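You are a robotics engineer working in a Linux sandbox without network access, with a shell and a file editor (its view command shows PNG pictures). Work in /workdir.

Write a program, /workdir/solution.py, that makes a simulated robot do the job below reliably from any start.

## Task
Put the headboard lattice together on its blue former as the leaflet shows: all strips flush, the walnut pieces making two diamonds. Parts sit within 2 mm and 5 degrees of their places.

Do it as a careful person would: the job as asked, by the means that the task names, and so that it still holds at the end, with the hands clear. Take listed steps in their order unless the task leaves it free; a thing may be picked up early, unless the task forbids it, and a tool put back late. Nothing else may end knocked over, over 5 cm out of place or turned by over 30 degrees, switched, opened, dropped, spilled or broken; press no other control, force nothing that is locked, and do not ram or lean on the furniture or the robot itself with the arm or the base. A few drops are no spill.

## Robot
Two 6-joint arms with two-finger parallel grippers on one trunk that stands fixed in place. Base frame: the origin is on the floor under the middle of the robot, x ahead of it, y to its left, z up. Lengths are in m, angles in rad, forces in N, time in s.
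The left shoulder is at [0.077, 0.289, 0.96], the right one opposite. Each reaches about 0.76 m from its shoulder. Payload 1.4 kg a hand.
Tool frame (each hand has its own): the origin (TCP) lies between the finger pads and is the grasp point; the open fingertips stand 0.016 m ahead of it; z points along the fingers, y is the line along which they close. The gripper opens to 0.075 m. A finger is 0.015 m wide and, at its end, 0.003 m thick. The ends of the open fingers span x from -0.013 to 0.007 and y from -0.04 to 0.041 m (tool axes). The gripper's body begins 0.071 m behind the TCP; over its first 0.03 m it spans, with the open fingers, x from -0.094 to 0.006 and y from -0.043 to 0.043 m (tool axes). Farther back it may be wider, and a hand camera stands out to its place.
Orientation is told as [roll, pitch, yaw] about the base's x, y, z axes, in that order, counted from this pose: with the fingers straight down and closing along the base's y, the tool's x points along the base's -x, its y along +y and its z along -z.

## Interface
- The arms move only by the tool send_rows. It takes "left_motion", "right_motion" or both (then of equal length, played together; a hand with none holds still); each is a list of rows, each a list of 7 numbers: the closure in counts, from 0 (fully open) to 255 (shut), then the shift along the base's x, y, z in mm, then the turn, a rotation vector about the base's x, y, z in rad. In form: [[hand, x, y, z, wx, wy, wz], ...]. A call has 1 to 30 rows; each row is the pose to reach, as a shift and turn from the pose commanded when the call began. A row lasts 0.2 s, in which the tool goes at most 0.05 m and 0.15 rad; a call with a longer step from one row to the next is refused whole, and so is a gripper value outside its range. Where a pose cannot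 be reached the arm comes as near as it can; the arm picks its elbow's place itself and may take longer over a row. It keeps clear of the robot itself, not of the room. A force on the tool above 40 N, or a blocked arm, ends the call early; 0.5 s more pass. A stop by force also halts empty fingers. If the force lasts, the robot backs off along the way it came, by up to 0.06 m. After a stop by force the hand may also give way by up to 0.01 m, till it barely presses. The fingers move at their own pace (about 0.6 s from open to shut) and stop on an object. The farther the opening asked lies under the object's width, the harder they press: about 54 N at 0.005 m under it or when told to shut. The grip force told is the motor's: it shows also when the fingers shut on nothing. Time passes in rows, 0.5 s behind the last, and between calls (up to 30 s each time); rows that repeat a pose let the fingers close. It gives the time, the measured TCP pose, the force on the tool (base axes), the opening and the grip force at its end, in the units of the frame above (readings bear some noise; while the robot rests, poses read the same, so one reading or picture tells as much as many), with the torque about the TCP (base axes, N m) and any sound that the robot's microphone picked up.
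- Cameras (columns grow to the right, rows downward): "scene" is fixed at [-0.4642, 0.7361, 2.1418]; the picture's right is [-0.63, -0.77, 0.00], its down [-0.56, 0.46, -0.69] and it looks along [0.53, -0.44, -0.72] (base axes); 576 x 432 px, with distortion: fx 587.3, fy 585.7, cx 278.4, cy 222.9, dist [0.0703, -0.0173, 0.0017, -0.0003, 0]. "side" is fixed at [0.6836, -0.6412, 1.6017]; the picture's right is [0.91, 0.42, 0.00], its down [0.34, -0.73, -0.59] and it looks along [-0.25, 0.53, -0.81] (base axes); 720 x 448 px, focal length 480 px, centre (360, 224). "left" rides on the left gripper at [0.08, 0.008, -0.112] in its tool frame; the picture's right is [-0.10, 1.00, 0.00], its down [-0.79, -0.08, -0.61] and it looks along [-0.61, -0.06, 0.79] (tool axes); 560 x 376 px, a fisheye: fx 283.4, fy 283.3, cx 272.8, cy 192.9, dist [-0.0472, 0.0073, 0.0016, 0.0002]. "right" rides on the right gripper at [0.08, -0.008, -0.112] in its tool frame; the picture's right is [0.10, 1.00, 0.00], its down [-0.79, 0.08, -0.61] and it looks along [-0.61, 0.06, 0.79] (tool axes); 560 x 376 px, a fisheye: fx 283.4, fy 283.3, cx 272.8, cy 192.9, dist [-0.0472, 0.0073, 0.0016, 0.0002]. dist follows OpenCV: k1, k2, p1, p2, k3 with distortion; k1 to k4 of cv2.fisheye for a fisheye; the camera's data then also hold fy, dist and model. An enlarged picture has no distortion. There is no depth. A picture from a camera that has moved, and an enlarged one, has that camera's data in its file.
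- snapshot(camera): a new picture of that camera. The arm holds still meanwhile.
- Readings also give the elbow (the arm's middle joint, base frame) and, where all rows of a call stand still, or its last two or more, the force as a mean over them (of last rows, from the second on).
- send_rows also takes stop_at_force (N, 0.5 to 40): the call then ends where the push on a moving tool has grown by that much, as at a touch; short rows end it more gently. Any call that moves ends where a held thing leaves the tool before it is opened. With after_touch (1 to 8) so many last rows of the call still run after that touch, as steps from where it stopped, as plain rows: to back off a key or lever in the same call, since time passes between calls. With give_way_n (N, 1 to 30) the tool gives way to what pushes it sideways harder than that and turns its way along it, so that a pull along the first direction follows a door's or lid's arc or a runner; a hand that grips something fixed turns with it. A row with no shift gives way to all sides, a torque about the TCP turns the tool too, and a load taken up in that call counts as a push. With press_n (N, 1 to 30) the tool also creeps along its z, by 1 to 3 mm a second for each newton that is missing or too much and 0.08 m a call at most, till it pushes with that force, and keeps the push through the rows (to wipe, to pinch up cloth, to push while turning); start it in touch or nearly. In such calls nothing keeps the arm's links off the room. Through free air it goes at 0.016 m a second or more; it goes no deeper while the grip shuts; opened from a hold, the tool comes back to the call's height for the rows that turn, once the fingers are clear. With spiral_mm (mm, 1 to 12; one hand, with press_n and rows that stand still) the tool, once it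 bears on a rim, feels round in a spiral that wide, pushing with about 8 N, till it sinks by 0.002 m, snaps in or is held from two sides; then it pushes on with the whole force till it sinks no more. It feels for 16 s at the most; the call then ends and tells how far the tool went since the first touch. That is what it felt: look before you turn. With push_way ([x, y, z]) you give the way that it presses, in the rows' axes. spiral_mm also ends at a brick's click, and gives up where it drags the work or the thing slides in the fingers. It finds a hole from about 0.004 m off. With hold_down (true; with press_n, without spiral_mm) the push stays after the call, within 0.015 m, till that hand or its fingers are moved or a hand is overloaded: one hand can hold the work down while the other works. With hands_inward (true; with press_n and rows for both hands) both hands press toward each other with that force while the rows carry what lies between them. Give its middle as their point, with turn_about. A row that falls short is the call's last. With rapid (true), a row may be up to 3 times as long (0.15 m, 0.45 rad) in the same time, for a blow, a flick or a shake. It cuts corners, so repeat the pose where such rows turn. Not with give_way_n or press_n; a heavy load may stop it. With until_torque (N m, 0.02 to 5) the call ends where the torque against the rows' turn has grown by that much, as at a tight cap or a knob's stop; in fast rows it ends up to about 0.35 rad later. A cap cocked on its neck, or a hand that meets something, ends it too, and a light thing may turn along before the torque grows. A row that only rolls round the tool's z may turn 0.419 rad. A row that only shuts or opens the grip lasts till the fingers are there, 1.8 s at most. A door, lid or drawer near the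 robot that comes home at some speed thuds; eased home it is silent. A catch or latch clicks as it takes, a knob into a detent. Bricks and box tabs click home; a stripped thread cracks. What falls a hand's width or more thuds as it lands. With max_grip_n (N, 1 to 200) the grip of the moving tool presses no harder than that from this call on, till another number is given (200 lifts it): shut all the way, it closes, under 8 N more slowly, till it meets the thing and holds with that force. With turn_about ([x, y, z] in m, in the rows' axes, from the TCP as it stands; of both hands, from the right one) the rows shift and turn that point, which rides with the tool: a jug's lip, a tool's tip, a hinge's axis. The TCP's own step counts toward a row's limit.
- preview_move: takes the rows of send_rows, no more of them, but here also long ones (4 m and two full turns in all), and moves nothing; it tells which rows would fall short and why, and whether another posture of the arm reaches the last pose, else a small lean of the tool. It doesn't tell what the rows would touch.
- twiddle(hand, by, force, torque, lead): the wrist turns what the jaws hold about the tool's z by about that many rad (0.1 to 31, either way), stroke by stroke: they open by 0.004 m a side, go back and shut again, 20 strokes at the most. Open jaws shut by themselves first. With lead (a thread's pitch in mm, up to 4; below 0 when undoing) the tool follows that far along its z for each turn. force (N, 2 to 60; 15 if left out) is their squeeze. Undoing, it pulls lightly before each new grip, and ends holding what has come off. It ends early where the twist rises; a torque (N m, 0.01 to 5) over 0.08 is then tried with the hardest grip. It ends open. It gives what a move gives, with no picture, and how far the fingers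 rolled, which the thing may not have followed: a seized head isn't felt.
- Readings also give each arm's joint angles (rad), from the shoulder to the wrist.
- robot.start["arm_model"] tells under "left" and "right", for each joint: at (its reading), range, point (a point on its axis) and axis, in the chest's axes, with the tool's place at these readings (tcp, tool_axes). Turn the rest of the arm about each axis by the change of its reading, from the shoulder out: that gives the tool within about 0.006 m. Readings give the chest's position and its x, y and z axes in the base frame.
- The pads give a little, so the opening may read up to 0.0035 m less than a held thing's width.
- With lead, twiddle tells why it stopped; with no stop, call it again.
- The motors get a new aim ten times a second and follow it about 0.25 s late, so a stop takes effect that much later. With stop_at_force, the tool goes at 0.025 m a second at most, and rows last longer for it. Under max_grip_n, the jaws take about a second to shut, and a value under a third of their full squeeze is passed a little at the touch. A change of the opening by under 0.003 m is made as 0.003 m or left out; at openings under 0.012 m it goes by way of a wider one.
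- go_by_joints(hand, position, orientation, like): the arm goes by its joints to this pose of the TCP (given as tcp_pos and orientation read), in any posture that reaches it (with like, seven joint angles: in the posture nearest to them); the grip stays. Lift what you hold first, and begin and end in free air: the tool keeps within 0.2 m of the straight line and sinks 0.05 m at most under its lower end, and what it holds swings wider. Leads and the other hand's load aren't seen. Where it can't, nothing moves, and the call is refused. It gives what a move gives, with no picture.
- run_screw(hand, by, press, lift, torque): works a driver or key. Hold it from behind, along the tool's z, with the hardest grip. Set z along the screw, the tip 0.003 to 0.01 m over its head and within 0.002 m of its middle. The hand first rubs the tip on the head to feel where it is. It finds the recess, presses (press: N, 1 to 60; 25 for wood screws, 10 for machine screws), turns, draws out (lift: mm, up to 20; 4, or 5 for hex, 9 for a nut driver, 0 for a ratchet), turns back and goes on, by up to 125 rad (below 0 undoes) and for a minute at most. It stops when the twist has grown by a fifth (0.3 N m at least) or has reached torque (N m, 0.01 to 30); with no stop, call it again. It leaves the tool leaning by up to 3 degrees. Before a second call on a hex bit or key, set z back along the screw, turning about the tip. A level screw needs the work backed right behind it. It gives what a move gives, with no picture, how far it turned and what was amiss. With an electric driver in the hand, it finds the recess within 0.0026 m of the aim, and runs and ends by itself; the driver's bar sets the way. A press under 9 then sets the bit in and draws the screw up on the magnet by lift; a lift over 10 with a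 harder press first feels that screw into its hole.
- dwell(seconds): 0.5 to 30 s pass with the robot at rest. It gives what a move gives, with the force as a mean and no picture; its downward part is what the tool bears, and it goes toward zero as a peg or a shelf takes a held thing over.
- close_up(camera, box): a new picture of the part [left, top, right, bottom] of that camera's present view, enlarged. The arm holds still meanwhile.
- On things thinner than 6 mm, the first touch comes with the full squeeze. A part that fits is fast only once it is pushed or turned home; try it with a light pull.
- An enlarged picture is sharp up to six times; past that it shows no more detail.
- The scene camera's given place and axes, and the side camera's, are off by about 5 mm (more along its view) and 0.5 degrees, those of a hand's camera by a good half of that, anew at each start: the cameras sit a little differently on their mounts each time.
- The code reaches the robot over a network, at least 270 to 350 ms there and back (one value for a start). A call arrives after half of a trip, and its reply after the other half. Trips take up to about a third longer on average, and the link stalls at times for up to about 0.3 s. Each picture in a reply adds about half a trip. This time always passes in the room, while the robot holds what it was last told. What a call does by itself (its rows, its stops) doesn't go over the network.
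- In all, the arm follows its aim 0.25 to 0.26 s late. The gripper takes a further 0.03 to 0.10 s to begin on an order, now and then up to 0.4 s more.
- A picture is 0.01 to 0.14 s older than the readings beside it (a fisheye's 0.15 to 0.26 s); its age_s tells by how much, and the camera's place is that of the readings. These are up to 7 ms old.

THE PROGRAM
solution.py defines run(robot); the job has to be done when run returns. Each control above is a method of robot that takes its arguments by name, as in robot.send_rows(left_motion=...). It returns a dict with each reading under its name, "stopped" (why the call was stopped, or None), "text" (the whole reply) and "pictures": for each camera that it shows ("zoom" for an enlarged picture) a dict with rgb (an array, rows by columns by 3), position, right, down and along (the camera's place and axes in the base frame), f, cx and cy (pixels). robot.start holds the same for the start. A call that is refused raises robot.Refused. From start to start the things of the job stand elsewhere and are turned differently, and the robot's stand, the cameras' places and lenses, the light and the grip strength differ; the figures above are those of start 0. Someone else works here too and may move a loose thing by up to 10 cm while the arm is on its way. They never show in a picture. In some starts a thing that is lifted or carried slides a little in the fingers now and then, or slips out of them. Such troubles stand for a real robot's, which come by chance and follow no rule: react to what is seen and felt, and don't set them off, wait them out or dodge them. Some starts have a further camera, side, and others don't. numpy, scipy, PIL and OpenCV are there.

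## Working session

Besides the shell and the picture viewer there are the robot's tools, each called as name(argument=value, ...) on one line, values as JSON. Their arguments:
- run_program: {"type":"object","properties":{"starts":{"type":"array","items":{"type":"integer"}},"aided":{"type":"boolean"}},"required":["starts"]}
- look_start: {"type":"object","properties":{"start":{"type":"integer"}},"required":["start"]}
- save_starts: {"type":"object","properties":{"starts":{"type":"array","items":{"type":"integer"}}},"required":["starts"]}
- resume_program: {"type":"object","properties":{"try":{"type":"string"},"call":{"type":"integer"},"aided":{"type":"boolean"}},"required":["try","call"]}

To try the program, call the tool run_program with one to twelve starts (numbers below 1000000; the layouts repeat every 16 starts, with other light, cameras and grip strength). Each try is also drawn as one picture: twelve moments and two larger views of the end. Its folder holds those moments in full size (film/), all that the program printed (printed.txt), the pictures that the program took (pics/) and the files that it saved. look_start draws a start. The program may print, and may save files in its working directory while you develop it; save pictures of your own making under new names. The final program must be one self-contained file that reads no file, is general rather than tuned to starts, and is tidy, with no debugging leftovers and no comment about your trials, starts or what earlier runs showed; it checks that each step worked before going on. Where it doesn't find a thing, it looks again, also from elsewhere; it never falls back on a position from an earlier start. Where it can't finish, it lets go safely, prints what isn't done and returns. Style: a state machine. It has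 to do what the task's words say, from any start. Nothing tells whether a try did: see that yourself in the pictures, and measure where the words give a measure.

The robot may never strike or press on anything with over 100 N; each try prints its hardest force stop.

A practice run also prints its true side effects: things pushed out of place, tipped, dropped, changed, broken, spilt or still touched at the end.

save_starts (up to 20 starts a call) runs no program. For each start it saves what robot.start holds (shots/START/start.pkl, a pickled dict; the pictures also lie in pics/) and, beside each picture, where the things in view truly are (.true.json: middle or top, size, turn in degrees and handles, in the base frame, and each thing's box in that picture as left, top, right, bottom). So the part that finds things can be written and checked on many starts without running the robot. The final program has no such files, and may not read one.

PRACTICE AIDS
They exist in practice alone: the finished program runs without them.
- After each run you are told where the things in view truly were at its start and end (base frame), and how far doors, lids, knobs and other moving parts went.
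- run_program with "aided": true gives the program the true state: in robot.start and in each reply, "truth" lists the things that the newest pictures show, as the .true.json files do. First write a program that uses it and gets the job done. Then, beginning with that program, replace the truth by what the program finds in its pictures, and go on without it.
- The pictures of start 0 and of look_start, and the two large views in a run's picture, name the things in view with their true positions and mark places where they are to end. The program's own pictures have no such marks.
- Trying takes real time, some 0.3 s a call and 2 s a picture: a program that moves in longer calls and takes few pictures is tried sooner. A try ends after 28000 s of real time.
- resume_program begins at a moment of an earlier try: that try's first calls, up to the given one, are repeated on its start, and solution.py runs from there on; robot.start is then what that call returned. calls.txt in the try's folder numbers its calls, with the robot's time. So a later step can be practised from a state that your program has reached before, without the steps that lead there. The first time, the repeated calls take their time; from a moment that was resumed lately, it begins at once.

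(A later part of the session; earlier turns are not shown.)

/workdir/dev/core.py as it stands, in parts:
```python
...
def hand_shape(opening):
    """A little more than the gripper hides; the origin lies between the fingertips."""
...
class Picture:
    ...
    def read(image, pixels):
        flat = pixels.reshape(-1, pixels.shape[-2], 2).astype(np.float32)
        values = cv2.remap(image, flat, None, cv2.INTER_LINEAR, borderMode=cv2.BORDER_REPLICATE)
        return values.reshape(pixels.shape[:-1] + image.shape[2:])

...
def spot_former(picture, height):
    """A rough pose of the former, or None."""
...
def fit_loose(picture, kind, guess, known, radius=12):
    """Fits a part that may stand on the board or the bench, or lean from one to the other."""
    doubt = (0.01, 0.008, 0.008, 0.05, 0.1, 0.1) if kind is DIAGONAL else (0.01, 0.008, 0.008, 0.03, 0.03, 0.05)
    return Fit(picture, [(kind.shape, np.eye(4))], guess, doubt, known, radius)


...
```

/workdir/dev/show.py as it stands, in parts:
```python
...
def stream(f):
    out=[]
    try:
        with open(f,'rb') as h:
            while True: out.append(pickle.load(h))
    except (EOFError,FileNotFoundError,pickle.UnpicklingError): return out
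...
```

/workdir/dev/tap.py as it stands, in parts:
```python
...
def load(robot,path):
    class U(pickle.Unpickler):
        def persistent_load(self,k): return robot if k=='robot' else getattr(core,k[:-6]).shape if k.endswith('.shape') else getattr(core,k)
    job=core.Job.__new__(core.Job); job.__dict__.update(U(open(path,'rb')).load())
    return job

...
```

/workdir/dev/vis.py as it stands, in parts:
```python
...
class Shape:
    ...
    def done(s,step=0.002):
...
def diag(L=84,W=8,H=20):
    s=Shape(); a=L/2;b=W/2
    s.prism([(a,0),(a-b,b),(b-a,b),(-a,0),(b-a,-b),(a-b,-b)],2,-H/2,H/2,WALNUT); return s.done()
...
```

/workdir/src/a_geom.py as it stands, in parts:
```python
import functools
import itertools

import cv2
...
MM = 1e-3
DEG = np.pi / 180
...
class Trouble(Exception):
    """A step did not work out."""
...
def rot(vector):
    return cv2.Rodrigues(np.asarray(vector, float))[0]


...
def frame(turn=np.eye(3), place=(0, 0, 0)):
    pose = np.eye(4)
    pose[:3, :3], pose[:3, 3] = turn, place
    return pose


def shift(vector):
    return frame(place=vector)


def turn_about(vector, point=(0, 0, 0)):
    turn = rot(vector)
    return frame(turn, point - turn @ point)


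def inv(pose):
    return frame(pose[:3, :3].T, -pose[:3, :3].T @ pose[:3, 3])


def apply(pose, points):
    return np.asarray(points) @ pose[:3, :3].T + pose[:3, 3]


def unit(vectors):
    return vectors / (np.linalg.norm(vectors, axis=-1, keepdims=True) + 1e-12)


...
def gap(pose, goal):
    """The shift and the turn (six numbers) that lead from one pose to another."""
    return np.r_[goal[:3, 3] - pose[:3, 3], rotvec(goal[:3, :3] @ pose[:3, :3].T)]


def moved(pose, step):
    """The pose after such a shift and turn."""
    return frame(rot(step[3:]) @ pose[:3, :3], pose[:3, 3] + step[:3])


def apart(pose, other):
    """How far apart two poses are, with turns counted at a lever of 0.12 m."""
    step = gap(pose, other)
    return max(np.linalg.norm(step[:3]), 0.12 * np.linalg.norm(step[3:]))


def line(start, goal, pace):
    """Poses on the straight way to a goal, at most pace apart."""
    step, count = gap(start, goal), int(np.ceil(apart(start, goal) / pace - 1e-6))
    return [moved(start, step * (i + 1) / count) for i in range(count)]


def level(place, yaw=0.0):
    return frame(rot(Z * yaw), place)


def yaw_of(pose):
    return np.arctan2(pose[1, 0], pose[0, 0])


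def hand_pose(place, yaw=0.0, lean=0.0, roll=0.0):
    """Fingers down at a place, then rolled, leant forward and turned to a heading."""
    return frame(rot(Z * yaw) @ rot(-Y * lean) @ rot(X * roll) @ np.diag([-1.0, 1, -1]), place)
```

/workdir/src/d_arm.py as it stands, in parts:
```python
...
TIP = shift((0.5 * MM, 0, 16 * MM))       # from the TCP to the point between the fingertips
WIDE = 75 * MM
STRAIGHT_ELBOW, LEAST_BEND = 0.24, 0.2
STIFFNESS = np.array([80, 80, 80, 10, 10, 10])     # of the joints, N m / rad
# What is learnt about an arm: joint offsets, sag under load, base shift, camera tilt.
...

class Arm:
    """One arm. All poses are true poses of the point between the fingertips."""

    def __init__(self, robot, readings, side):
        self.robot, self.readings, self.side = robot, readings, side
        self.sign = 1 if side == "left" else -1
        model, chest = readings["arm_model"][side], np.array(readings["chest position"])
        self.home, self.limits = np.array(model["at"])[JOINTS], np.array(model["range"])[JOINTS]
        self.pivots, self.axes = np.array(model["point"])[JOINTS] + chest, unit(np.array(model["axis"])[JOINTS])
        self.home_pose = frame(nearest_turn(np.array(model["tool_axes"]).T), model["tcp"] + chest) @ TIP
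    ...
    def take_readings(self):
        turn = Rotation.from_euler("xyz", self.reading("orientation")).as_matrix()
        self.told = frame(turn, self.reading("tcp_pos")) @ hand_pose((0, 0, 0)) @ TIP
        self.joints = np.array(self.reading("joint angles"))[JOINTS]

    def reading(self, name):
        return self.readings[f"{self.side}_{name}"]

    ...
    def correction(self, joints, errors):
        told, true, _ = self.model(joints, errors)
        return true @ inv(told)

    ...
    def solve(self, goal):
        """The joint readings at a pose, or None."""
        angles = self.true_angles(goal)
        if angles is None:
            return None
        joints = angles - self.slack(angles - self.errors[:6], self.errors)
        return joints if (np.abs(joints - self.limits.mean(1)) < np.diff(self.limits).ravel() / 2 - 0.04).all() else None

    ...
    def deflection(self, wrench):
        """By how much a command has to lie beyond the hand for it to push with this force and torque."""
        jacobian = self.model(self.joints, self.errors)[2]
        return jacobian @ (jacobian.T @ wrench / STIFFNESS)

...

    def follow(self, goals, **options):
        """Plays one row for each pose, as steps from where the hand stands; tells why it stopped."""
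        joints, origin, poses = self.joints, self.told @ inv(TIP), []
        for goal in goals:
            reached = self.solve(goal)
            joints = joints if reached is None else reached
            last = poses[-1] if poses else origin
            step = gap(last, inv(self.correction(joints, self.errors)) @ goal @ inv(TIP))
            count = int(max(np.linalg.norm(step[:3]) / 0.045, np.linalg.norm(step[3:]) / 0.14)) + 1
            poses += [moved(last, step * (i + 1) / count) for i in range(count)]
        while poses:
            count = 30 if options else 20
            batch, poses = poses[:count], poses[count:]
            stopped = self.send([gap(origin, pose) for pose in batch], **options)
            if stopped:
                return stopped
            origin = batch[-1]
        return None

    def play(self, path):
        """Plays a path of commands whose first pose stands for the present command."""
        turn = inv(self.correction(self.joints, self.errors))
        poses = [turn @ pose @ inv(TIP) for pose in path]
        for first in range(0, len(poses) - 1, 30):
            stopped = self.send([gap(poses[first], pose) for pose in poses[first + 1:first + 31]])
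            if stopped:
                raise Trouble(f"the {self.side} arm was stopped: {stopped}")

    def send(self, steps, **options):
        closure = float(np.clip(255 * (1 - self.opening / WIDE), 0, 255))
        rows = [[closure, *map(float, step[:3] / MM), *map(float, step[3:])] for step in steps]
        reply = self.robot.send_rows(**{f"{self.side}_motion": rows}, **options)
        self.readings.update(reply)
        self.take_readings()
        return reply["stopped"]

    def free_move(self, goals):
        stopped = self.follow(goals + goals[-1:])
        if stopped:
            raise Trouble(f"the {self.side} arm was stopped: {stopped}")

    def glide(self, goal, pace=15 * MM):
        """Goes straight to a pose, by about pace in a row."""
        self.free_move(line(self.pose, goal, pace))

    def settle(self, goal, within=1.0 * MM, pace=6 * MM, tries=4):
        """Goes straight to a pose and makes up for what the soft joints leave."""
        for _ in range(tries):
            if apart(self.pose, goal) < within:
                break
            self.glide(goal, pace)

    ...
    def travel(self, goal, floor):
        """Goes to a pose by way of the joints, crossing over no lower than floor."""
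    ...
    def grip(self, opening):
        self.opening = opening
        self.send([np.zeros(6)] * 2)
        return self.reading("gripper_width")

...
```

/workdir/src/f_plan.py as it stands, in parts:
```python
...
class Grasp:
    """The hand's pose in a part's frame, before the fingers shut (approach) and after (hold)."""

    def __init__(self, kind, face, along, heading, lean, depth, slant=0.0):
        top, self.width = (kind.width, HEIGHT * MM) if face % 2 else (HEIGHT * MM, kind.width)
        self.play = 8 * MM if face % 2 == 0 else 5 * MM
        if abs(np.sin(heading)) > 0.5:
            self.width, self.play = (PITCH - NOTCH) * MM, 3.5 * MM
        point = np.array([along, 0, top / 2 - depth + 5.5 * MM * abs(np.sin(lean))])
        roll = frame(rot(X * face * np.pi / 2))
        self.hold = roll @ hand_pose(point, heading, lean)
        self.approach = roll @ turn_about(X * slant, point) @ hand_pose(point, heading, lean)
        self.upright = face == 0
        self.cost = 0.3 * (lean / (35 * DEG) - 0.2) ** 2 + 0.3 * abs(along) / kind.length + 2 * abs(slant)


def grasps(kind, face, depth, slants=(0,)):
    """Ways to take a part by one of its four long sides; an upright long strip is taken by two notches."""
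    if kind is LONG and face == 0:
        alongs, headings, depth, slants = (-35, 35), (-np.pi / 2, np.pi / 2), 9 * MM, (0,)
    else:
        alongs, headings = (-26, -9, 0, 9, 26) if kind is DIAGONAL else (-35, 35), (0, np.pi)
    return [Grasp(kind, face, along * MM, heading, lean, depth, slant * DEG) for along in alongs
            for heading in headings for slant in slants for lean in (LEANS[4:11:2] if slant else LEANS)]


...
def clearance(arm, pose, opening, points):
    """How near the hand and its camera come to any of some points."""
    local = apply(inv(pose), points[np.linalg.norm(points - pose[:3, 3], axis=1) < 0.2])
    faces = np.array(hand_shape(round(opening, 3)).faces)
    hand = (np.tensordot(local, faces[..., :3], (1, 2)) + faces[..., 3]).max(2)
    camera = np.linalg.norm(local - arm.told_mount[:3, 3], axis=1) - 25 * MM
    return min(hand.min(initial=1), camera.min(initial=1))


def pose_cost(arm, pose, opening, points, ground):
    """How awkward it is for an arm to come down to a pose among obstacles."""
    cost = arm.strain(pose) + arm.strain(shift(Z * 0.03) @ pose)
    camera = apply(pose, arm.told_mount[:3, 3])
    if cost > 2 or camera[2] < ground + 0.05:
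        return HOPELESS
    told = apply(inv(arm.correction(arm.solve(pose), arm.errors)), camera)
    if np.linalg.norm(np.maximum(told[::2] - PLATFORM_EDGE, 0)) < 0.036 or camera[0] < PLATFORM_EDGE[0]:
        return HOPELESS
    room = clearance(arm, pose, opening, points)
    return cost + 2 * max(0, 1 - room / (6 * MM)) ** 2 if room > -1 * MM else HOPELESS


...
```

View /workdir/v/a.png

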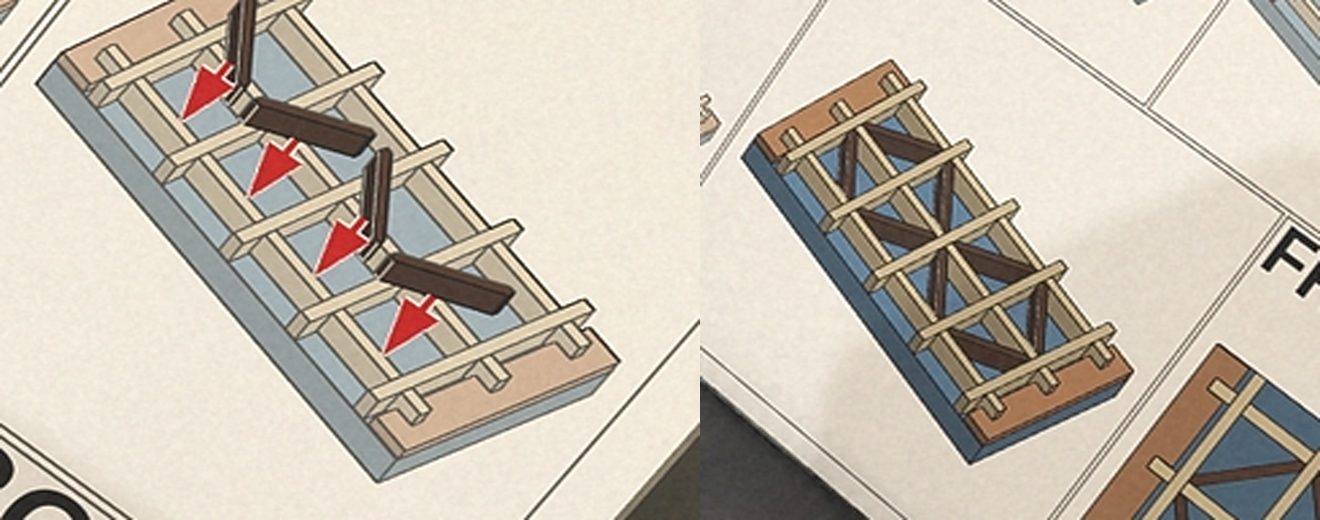

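```bash
cd /workdir; rm -rf src_v2; cp -r src src_v2; git init -q 2>/dev/null; 
mv src/e_seat.py src/g_seat.py; mv src/f_plan.py src/h_plan.py; mv src/g_job.py src/i_job.py
cat > src/f_scene.py <<'E'


# ---------------------------------------------------------------- what is where

class Place:
    """Where a part belongs, in the former's frame, and the leaflet's step that puts it there."""

    def __init__(self, step, kind, x, y, yaw):
        self.step, self.kind = step, kind
        self.pose = level(np.array((x, y, HEIGHT / 2)) * MM, yaw * DEG)
        self.name = f"the {kind.name} at x {x}, y {y} mm of the former"


PLACES = ([Place(2, LONG, x, 0, 90) for x in (70, 0, -70)]
          + [Place(3, SHORT, 0, y, 0) for y in (0, 70, -70, 140, -140)]
          + [Place(step, DIAGONAL, 35 * row, y, 45 * row * slant) for step, row in ((4, -1), (5, 1))
             for y, slant in ((-105, 1), (-35, -1), (35, 1), (105, -1))])
PLATE = 24 * MM


class Part:
    """A loose part."""

    def __init__(self, kind, pose):
        self.kind, self.pose = kind, pose


class Load:
    """A part in an arm's fingers; hold is the hand's pose in the part's frame."""

    def __init__(self, arm, kind, hold, width):
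        self.arm, self.kind, self.hold, self.width = arm, kind, hold, width

    @property
    def pose(self):
        return self.arm.pose @ inv(self.hold)

    @property
    def body(self):
        return self.kind.shape, self.pose

    @property
    def held(self):
        return -4.5 * MM < self.arm.reading("gripper_width") - self.width < 2 * MM

    def check(self):
        if not self.held:
            raise Trouble(f"the {self.kind.name} is not in the fingers")


class Scene:
    """The former, the places that are filled on it, and the loose parts that have been seen."""

    def __init__(self, former):
        self.former = self.home = former
        self.filled, self.loose = [], []

    def empty(self):
        return [place for place in PLACES if place not in self.filled]

    def assembly(self, without=None):
        """The former and what is in place on it, in the former's frame."""
        return [(FORMER, np.eye(4))] + [(place.kind.shape, place.pose) for place in self.filled if place is not without]

    def bodies(self, former=None, without=None):
        former = self.former if former is None else former
        return [(shape, former @ at) for shape, at in self.assembly(without)]

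    def on_former(self, pose):
        x, y, z = np.abs(apply(inv(self.former), pose[:3, 3]))
        return x < 0.095 and y < 0.18 and pose[2, 3] > self.former[2, 3]

    def note(self, kind, pose):
        """Enters a loose part, instead of any that was thought to lie there."""
        self.loose = [part for part in self.loose
                      if part.kind is not kind or np.linalg.norm(gap(part.pose, pose)[:3]) > 15 * MM]
        self.loose.append(Part(kind, pose))

    def see_former(self, picture, others=()):
        """The former's pose as it shows in a picture."""
        for radius, doubt in ((10, 0.005), (30, 0.02), (45, 0.03)):
            guess = self.former if radius < 45 else spot_former(picture, self.former[2, 3])
            if guess is not None:
                guess = min((guess @ turn for turn in END_FOR_END), key=lambda pose: apart(pose, self.former))
                fit = Fit(picture, self.assembly(), guess, (doubt, doubt, 0.004, 0.015, 0.015, 4 * doubt), others, radius)
                if fit.quality > 0.5 and fit.count > 60:
                    self.former = level((*fit.pose[:2, 3], self.former[2, 3]), yaw_of(fit.pose))
                    return fit.pose
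        raise Trouble("the former is not where it was")

    def see_part(self, arm, kind, pose, others=(), radius=12):
        """A loose part's pose from a close look, or None."""
        picture = arm.look(apply(pose, kind.shape.corners))
        fit = fit_loose(picture, kind, pose, [*self.bodies(), *others], radius)
        return fit.pose if fit.quality > 0.6 and fit.ends(kind)[1] > 0.4 else None

    def see_hold(self, picture, load, former=None):
        """Finds out how a part sits in the fingers now."""
        group, hand = [(load.kind.shape, inv(load.hold))], load.arm.pose
        fits = [Fit(picture, group, hand, (slip, 1 * MM, slip, 0.02, 25 * slip, 0.02), self.bodies(former), radius)
                for radius, slip in ((6, 2 * MM), (20, 8 * MM))]
        fit = fits[int(fits[1].quality > fits[0].quality + 0.03)]
        if fit.quality < 0.4:
            raise Trouble(f"the {load.kind.name} does not show in the fingers as it should")
        load.hold = load.hold @ inv(fit.pose) @ hand

    def see_place(self, picture, former, place):
        """How high (mm) the two ends of a part stand over its place, or None if it is not there."""
        doubt = (0.5 * MM, 0.5 * MM, 8 * MM, 0.01, 8 * MM / place.kind.length, 0.5 * MM / place.kind.length)
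        at, others = former @ place.pose, self.bodies(former, place)
        fits = [Fit(picture, [(place.kind.shape, np.eye(4))], at, doubt, others, radius) for radius in (4, 14)]
        fit = fits[int(fits[1].quality > fits[0].quality + 0.1)]
        ends = np.outer((1, -1), X * place.kind.length / 2)
        offsets = (apply(inv(at) @ fit.pose, ends) - ends) / MM
        return offsets[:, 2] if fit.quality > 0.5 and np.abs(offsets[:, :2]).max() < 2 else None
E
cat > src/g_seat.py <<'E'


# ---------------------------------------------------------------- seating by touch

class Seating:
    """Guides a held part into its place, along the walls that it meets.

    A stance tells, in the place's frame (mm, degrees, N), where the part's underside is meant to be and how
    hard it is to push: x along it, ya, za and yb, zb at its two bearing points a and b, and its roll.
    signs mirrors the frame, which chooses the end that goes in first and the side that it comes from.
    """

    NAMES = ("x", "ya", "za", "yb", "zb", "roll", "fx", "fya", "fza", "fyb", "fzb")

    def __init__(self, scene, load, at, signs=(1, 1)):
        self.scene, self.load, self.arm, self.at = scene, load, load.arm, at
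        self.place, self.mirror = scene.former @ at, np.diag([*signs, 1.0, 1.0])
        self.points = np.array([(side * load.kind.bearing, 0, -HEIGHT / 2 * MM) for side in (1, -1)])
        self.stance = np.zeros(len(self.NAMES))

    def hand_at(self, stance):
        x, ya, za, yb, zb = np.array(stance[:5]) * MM
        slope, foot = np.array([0, zb - za, ya - yb]) / (2 * self.load.kind.bearing), self.points.mean(0)
        pose = shift((x, (ya + yb) / 2, (za + zb) / 2)) @ turn_about(slope, foot) @ turn_about(X * stance[5] * DEG, foot)
        return self.place @ self.mirror @ pose @ self.mirror @ self.load.hold

    def stance_at(self, hand):
        pose = self.mirror @ inv(self.place) @ hand @ inv(self.load.hold) @ self.mirror
        a, b = (apply(pose, self.points) - self.points) / MM
        return np.r_[(a[0] + b[0]) / 2, a[1:], b[1:], np.arctan2(pose[2, 1], pose[2, 2]) / DEG]

    @property
    def now(self):
        """Where the part has got to."""
        return types.SimpleNamespace(**dict(zip(self.NAMES, self.stance_at(self.arm.pose))))

    def command(self, stance):
        hand = self.hand_at(stance)
        forces = np.array([stance[6:9], (0, *stance[9:])]) @ (self.place @ self.mirror)[:3, :3].T
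        levers = apply(hand @ inv(self.load.hold) @ self.mirror, self.points) - hand[:3, 3]
        return moved(hand, self.arm.deflection(np.r_[forces.sum(0), np.cross(levers, forces).sum(0)]))

    def play(self, *moves):
        """Plays moves of (rows, changes of the stance) in one go."""
        path = [self.command(self.stance)]
        for rows, changes in moves:
            begin, end = self.stance, self.stance.copy()
            end[[self.NAMES.index(name) for name in changes]] = list(changes.values())
            path += [self.command(stance) for stance in np.linspace(begin, end, rows + 1)[1:]]
            self.stance = end
        self.arm.play(path + path[-1:] * 2)
        self.load.check()

    def look(self):
        """Sees anew where the place is and how the part sits in the fingers."""
        aim, picture = self.hand_at(self.stance), self.arm.look()
        former = self.scene.see_former(picture, [self.load.body])
        self.scene.see_hold(picture, self.load, former)
        self.place = former @ self.at
        self.stance[:6] = self.stance_at(aim)

    def hover(self, *stance):
        """Comes down to a stance in free air."""
        self.arm.travel(shift(Z * 10 * MM) @ self.hand_at(stance), self.scene.former[2, 3] + CARRYING_HEIGHT)
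        self.load.check()
        self.look()
        self.arm.glide(self.hand_at(stance), 2 * MM)
        self.arm.settle(self.hand_at(stance), 2 * MM, 2 * MM, 2)
        self.stance = np.r_[self.stance_at(self.arm.pose), np.zeros(5)]

    def until(self, done, *searches):
        """Plays one list of moves after the other until the part has got where it should."""
        for moves in searches:
            self.play(*moves)
            if done(self.now):
                return
        raise Trouble(f"the {self.load.kind.name} does not go in")

    def let_go(self):
        self.arm.grip(opening_for(self.load.width))
        self.arm.settle(shift(Z * 1 * MM) @ self.hand_at(np.zeros(6)), 2.5 * MM, 3 * MM, 1)
        self.arm.glide(shift(Z * 0.045) @ self.arm.pose, 8 * MM)

    def long_strip(self):
        """One end is swept into its slot and pushed to the slot's root, then the other is swept in."""
        self.hover(-5, -5, 16, -5, 28, -6)
        self.until(lambda now: now.za < 5.5,
                   [(6, dict(x=-5, ya=-5, za=8, yb=-5, zb=20, roll=-6, fza=-1)), (14, dict(ya=2, za=5, fya=1.2))],
                   [(12, dict(ya=4, fya=2.5))],
                   [(4, dict(ya=0, fya=0, roll=0)), (20, dict(ya=-4, fya=-2.5))])
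        self.play((10, dict(x=0.5, ya=0, za=2, zb=16, roll=-4, fya=0, fza=-0.5, fx=2.5)))
        self.until(lambda now: now.zb < 5.5,
                   [(8, dict(zb=9, fzb=-1.0)), (16, dict(yb=2, zb=6, fyb=1.8))],
                   [(12, dict(yb=4, fyb=3, fx=3.5))],
                   [(4, dict(yb=0, fyb=0, roll=0)), (22, dict(yb=-4, fyb=-3))])
        self.play((8, dict(yb=0, za=0, zb=0, roll=0, fyb=0, fza=-1.5, fzb=-1.5)), (5, dict(x=0, fx=0, fza=-0.5, fzb=-0.5)))

    def short_strip(self):
        """It is swept sideways into the long strips' notches, then slid along until its own notches drop."""
        self.hover(-5, -4, 26, -4, 26, -5)
        self.until(lambda now: max(now.za, now.zb) < 15,
                   [(6, dict(x=-5, ya=-4, yb=-4, za=19, zb=19, roll=-5, fza=-0.7, fzb=-0.7)),
                    (16, dict(ya=2, yb=2, za=15, zb=15, fya=1, fyb=1)), (5, dict(roll=-1, za=12, zb=12))],
                   [(6, dict(ya=3, yb=0, fya=2, fyb=0)), (10, dict(ya=0, yb=3, fya=0, fyb=2))],
                   [(4, dict(ya=0, yb=0, fya=0, fyb=0, roll=0)), (18, dict(ya=-3, yb=-3, fya=-1.5, fyb=-1.5))])
        wiggle = [(8, dict(x=-1, fx=-2.5)), (8, dict(x=1, fx=2.5))]
        self.until(lambda now: max(now.za, now.zb) < 6,
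                   [(6, dict(ya=0, yb=0, za=10, zb=8, roll=0, fya=0, fyb=0)), (16, dict(x=1, za=7, zb=5, fx=2.5))],
                   wiggle, wiggle)
        self.play((6, dict(x=0, za=0, zb=0, fx=0, fza=-1.5, fzb=-1.5)), (4, dict(fza=-0.5, fzb=-0.5)))

    def diagonal(self):
        """One point is dipped into the cell and pushed into its corner, then the other is swung over its own."""
        self.hover(-5, 0, 25, -2, 31, 0)
        self.play((8, dict(x=-5, ya=0, yb=-2, za=13, zb=19, roll=-3, fzb=-0.5)), (12, dict(x=1, fx=3)))
        self.until(lambda now: now.zb < 16,
                   [(4, dict(za=12, zb=16, fzb=-1.5)), (16, dict(yb=2))],
                   [(18, dict(yb=-3, roll=3, fx=4))],
                   [(20, dict(yb=4, roll=-3, fx=5))])
        self.play((4, dict(yb=0, za=10, zb=11, roll=0)), (8, dict(x=0, za=0, zb=0, fx=0, fza=-1.5, fzb=-1.5)),
                  (4, dict(fza=-0.5, fzb=-0.5)))

    def lay_down(self):
        self.hover(0, 0, 8, 0, 8, 0)
        self.play((8, dict(x=0, ya=0, yb=0, za=0, zb=0, roll=0, fza=-0.3, fzb=-0.3)))
E
cat > src/h_plan.py <<'E'


# ---------------------------------------------------------------- planning

# Where a part can rest on the work so far, to be taken anew or by the other hand (in the former's frame).
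RESTS = {LONG: [level(np.array((x, 0, 19)) * MM, np.pi / 2) for x in (-35, 35)],
         SHORT: [level(np.array((-20, y, 30)) * MM) for y in (-105, -35, 35, 105)],
         DIAGONAL: [level(np.array((x + 20 * sx, y + 20 * sy, 30)) * MM, -sx * sy * 45 * DEG)
                    for x, sx in ((-70, 1), (0, -1)) for y in (-70, 0, 70) for sy in (1, -1)]}
LEANS = np.arange(-20, 41, 5) * DEG
PLATFORM_EDGE = np.array([0.162, 0.858])  # x and z of the front edge of the robot's own platform
HANDY_X = 0.47                            # where the arms reach all over the former
HOPELESS, DETOUR = np.inf, 2.0            # costs


def face_toward(direction):
    """Which long side of a part (0 is its top) looks along a direction of its own frame."""
    return round(np.arctan2(-direction[1], direction[2]) / (np.pi / 2)) % 4


def cheapest(options):
    """The (cost, ...) tuple with the least cost."""
    return min(options, key=lambda option: option[0], default=(HOPELESS, None, None))


class Grasp:
    """The hand's pose in a part's frame, before the fingers shut (approach) and after (hold)."""

    def __init__(self, kind, face, along, heading, lean, depth, slant=0.0):
        top, self.width = (kind.width, HEIGHT * MM) if face % 2 else (HEIGHT * MM, kind.width)
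        if abs(np.sin(heading)) > 0.5:
            self.width = (PITCH - NOTCH) * MM
        self.opening = opening_for(self.width) + (0 if face % 2 or self.width > 0.05 else 6 * MM) + 0.02 * abs(slant)
        point, roll = np.array([along, 0, top / 2 - depth + 5.5 * MM * abs(np.sin(lean))]), rot(X * face * np.pi / 2)
        self.hold = frame(roll) @ hand_pose(point, heading, lean)
        self.approach = frame(roll) @ turn_about(X * slant, point) @ hand_pose(point, heading, lean)
        self.back = roll @ rot(X * slant) @ Z
        self.cost = 0.3 * (lean / (35 * DEG) - 0.2) ** 2 + 0.3 * abs(along) / kind.length + 3 * abs(slant)

    def before(self, pose, distance):
        """The hand's pose on its way to a part at this pose."""
        return pose @ shift(self.back * distance) @ self.approach


@functools.cache
def grasps(kind, face, shallow=False, slanted=False):
    """Ways to take a part by one of its four long sides; an upright long strip is taken by two notches."""
    if kind is LONG and face == 0:
        return [Grasp(kind, 0, along * MM, heading * DEG, lean, 9 * MM)
                for along in (-35, 35) for heading in (-90, 90) for lean in LEANS]
    depth = 7 if face % 2 else 9.5 if shallow or kind is SHORT else 13
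    tilts = itertools.product(LEANS[4:11:2], (-35, -20, 20, 35)) if slanted else itertools.product(LEANS, (0,))
    return [Grasp(kind, face, along * MM, heading, lean, depth * MM, slant * DEG) for lean, slant in tilts
            for along in ((0, -9, 9, -26, 26) if kind is DIAGONAL else (-35, 35)) for heading in (0, np.pi)]


def edge_points(bodies):
    return np.vstack([np.zeros((0, 3))] + [apply(pose, shape.points[::2]) for shape, pose in bodies])


def clearance(arm, pose, opening, points):
    """How near the hand and its camera come to any of some points."""
    local = apply(inv(pose), points[np.linalg.norm(points - pose[:3, 3], axis=1) < 0.2])
    faces = np.array(hand_shape(round(opening, 3)).faces)
    hand = (np.tensordot(local, faces[..., :3], (1, 2)) + faces[..., 3]).max(2)
    camera = np.linalg.norm(local - arm.told_mount[:3, 3], axis=1) - 25 * MM
    return min(hand.min(initial=1), camera.min(initial=1))


def posture_cost(arm, pose):
    """The strain of a posture; it is hopeless where the camera would meet the robot's platform."""
    cost = arm.strain(pose)
    if cost > 2 or arm.solve(pose) is None:
        return HOPELESS
    camera = apply(inv(arm.correction(arm.solve(pose), arm.errors)) @ pose, arm.told_mount[:3, 3])
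    return cost if np.linalg.norm(np.maximum(camera[::2] - PLATFORM_EDGE, 0)) > 0.036 < camera[0] - 0.13 else HOPELESS


def pose_cost(arm, pose, opening, points):
    """How awkward it is for an arm to come down to a pose among obstacles."""
    cost = posture_cost(arm, pose) + arm.strain(shift(Z * 0.03) @ pose)
    if cost > 2 or (pose[:3, :3] @ arm.told_mount[:3, 3])[2] < 0.04:
        return HOPELESS
    room = clearance(arm, pose, opening, points)
    return cost + 2 * max(0, 1 - room / (6 * MM)) ** 2 if room > -1 * MM else HOPELESS


class Planner:
    """Weighs the ways in which the arms can bring a part to a place."""

    def __init__(self, arms, scene, shunned):
        self.arms, self.scene, self.shunned = arms, scene, shunned
        self.lattice, self.assembly = edge_points(scene.bodies()[1:]), edge_points(scene.bodies())
        self.takings, self.rests, self.meetings = {}, {}, {}

    def setting(self, load, at):
        """The cost of setting a held part down at a pose on the former, and that pose turned to suit the hand."""
        return cheapest((2 * pose_cost(load.arm, self.scene.former @ at @ turn @ load.hold, opening_for(load.width),
                                       self.lattice), at @ turn) for turn in END_FOR_END)

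    def taking(self, kind, pose, slanted=False):
        """The (cost, arm, grasp) of each way to take the part that lies at a pose, the best first."""
        key = pose.tobytes(), slanted
        if key not in self.takings:
            others = [(part.kind.shape, part.pose) for part in self.scene.loose if part.pose is not pose]
            points = np.vstack([self.assembly, edge_points(others)])
            sunk = apply(pose, kind.shape.corners)[:, 2].min() < self.scene.former[2, 3] - PLATE - 4 * MM
            ways = []
            for arm, grasp in itertools.product(self.arms, grasps(kind, face_toward(pose[2]), bool(sunk), slanted)):
                hand = pose @ grasp.approach
                cost = grasp.cost + pose_cost(arm, hand, grasp.opening, points)
                if cost < HOPELESS:
                    ways.append((cost + sum(apart(hand, other) < 0.02 for other in self.shunned), arm, grasp))
            self.takings[key] = sorted(ways, key=lambda way: way[0])
        return self.takings[key]

    def fetching(self, kind, pose, onward, slanted=False, bound=HOPELESS):
        """The best (cost, arm, grasp) for taking a part, if onward(load, bound) tells the cost of going on."""
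        best = HOPELESS, None, None
        for cost, arm, grasp in self.taking(kind, pose, slanted):
            limit = min(best[0] - 0.1, bound) - cost
            if limit > 0:
                best = cheapest([best, (cost + onward(Load(arm, kind, grasp.hold, grasp.width), limit), arm, grasp)])
        return best

    def resting(self, load, place):
        """The best (cost, pose on the former) for putting a held part down on its way to a place."""
        if place not in self.rests:
            self.rests[place] = [(self.fetching(place.kind, self.scene.former @ at,
                                                lambda again, _: self.setting(again, place.pose)[0])[0], at)
                                 for at in RESTS[place.kind]]
        best = HOPELESS, None
        for onward, at in sorted(self.rests[place], key=lambda rest: rest[0]):
            if onward < best[0] - 0.1:
                cost, at = self.setting(load, at)
                best = cheapest([best, (onward + cost / 2, at)])
        return best

    def meeting(self, load):
        """The best (cost, part's pose in the air, grasp) for the other hand to take a part a quarter turn round."""
        key = load.arm, load.hold.tobytes()
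        if key not in self.meetings:
            taker, solids = other_arm(self.arms, load.arm), hand_shape(load.width + 0.012).corners.reshape(-1, 8, 1, 3)
            giver = apply(load.hold, np.linspace(solids, solids.swapaxes(1, 2), 8).reshape(-1, 3))
            faces = (1, 3) if face_toward(-load.hold[:, 2]) == 2 else (0, 2) if load.kind is DIAGONAL else (0,)
            best = HOPELESS, None, None
            for grasp in sorted((grasp for face in faces for grasp in grasps(load.kind, face)), key=lambda g: g.cost):
                room = clearance(taker, grasp.hold, grasp.opening, giver)
                cost = grasp.cost + max(0, 1 - room / (15 * MM))
                if room > 4 * MM and cost < best[0] - 0.2:
                    best = cheapest([best, *((cost + strain, pose, grasp) for strain, pose in self.trysts(load, taker, grasp))])
            self.meetings[key] = best
        return self.meetings[key]

    def trysts(self, load, taker, grasp):
        """The (strain, part's pose) for places in the air where both hands come from above."""
        up = unit(-load.hold[:3, 2] - grasp.hold[:3, 2])
        side = unit(np.cross(up, X))
        tilt = frame(np.array([np.cross(side, up), side, up]))
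        height = self.scene.former[2, 3] + 0.08 + load.kind.length / 3
        for x, y, yaw in itertools.product((0.33, 0.4), (-0.06, 0, 0.06), range(0, 360, 20)):
            pose = level((x, y, height), yaw * DEG) @ tilt
            if load.arm.sign * (pose @ load.hold)[1, 2] < -0.2:
                strain = posture_cost(load.arm, pose @ load.hold)
                if strain < 1:
                    yield strain + sum(posture_cost(taker, grasp.before(pose, back)) for back in (0, 0.04)), pose

    def routing(self, load, place, bound=HOPELESS):
        """The best (cost, state, where) for a held part's next step toward a place."""
        if face_toward(-load.hold[:, 2]) != 0:
            cost, *where = self.meeting(load) if bound > 2 * DETOUR else (HOPELESS,)
            return 2 * DETOUR + cost, State.PASS, where
        cost, at = self.setting(load, place.pose)
        if min(cost, bound) <= DETOUR:
            return cost, State.SEAT, at
        detour, rest = self.resting(load, place)
        return cheapest([(cost, State.SEAT, at), (DETOUR + detour, State.REST, rest)])

    def choice(self, parts, places):
        """The best (cost, part, place, arm, grasp); the easy ways are tried before the others."""
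        best = HOPELESS, None, None, None, None
        for bound, slanted in ((1, False), (2 * DETOUR, False), (2 * DETOUR, True), (HOPELESS, False), (HOPELESS, True)):
            for (rank, place), part in itertools.product(enumerate(places), parts):
                limit = min(bound, best[0] - 0.1) - 0.2 * rank
                if limit > 0:
                    cost, *way = self.fetching(part.kind, part.pose, lambda load, rest: self.routing(load, place, rest)[0],
                                               slanted, limit)
                    best = cheapest([best, (cost + 0.2 * rank, part, place, *way)])
            if best[0] < bound:
                break
        return best

    def room_for(self, goal):
        """Whether the former can be slid straight to a pose without pushing a loose part or crowding it."""
        for part in self.scene.loose:
            points = edge_points([(part.kind.shape, part.pose)])
            distances = [np.max(np.abs(apply(inv(pose), points)[:, :2]) - (0.095, 0.18), 1).min()
                         for pose in [self.scene.former, *line(self.scene.former, goal, 0.01)]]
            if distances[0] > -5 * MM and min(distances) < min(distances[0] - 3 * MM, 22 * MM):
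                return False
        return True

    def nearer(self):
        """A pose of the former that is well nearer to the robot and free, or None."""
        former = self.scene.former
        steps = [(-x, y, 0) for x in np.arange(former[0, 3] - HANDY_X, 0.03, -0.01) for y in (0, 0.015, -0.015, 0.03, -0.03)]
        return next((shift(step) @ former for step in steps if self.room_for(shift(step) @ former)), None)

    def handle(self, goal):
        """The best (cost, place, arm, grasp) for holding a part that is in place while the former slides."""
        options = []
        for place in self.scene.filled:
            if place.kind is not DIAGONAL:
                points = edge_points([(shape, self.scene.former @ at) for shape, at in self.scene.assembly(place)[1:]])
                for arm, grasp in itertools.product(self.arms, grasps(place.kind, 0)):
                    hand = place.pose @ grasp.hold
                    cost = grasp.cost + 10 * abs(hand[1, 3]) + posture_cost(arm, goal @ hand)
                    if cost < 2:
                        cost += pose_cost(arm, self.scene.former @ hand, opening_for(grasp.width), points)
                        options.append((cost, place, arm, grasp))
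        return cheapest(options)
E
python - <<'E'
import re
p='src/a_geom.py'; s=open(p).read()
s=s.replace("import functools\nimport itertools\n","import collections\nimport enum\nimport functools\nimport itertools\nimport types\n")
s=s.rstrip('\n')+"\n\n\nEND_FOR_END = (np.eye(4), level((0, 0, 0), np.pi))\n\n\n"
open(p,'w').write(s)
p='src/d_arm.py'; s=open(p).read()
s=s.replace("""WIDE = 75 * MM
""","""WIDE = 75 * MM
CARRYING_HEIGHT = 65 * MM                 # of the fingertips over the former's plate
""")
s=s.replace('''class Arm:
''','''def opening_for(width):
    """The opening that just clears what was held; in a long strip's notches there is little room."""
    return width + (6.5 if width > 0.05 else 10) * MM


def other_arm(arms, arm):
    return arms[1 - arms.index(arm)]


class Arm:
''')
s=s.replace('''        reply = self.robot.send_rows(**{f"{self.side}_motion": rows}, **options)
        self.readings.update(reply)
        self.take_readings()
        return reply["stopped"]
''','''        reply = self.robot.send_rows(**{f"{self.side}_motion": rows})
        self.readings.update(reply)
        self.take_readings()
        if reply["stopped"] or "out of reach" in reply["text"]:
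            raise Trouble(f"the {self.side} arm was stopped: {reply['stopped'] or 'out of reach'}")
''').replace("def send(self, steps, **options)","def send(self, steps)")
s=s.replace('''    def follow(self, goals, **options):
        """Plays one row for each pose, as steps from where the hand stands; tells why it stopped."""''','''    def follow(self, goals):
        """Plays one row for each pose, as steps from where the hand stands."""''')
s=s.replace("        for goal in goals:\n            reached","        for goal in goals + goals[-1:]:\n            reached")
s=s.replace('''        while poses:
            count = 30 if options else 20
            batch, poses = poses[:count], poses[count:]
            stopped = self.send([gap(origin, pose) for pose in batch], **options)
            if stopped:
                return stopped
            origin = batch[-1]
        return None
''','''        self.send_path([origin] + poses)
''')
s=s.replace('''        poses = [turn @ pose @ inv(TIP) for pose in path]
        for first in range(0, len(poses) - 1, 30):
            stopped = self.send([gap(poses[first], pose) for pose in poses[first + 1:first + 31]])
            if stopped:
                raise Trouble(f"the {self.side} arm was stopped: {stopped}")
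''','''        self.send_path([turn @ pose @ inv(TIP) for pose in path])

    def send_path(self, poses):
        for first in range(0, len(poses) - 1, 30):
            self.send([gap(poses[first], pose) for pose in poses[first + 1:first + 31]])
''')
s=s.replace('''    def free_move(self, goals):
        stopped = self.follow(goals + goals[-1:])
        if stopped:
            raise Trouble(f"the {self.side} arm was stopped: {stopped}")

''','').replace("self.free_move(","self.follow(")
open(p,'w').write(s)
E
grep -n "out of reach" -r runs/*/calls.txt | head -3; python - <<'E'
import sys; sys.path.insert(0,'/workdir/dev')
from show import stream
import glob
for f in glob.glob('/workdir/runs/*/calls.pkl'):
    for c in stream(f):
        if 'out of reach' in str(c[2].get('text','')) and c[0]=='send_rows':
            print(f,[ (k,v) for k,v in c[2].items() if 'reach' in k], len(list(c[1].values())[0])); break
E
```

```text
/workdir/runs/019_start10/calls.pkl [('right hand out of reach, approached as far as the arm can', "row 3 (row 3: the arm would meet the robot's body; short by 0.003 m and 0.0 rad)")] 5
```

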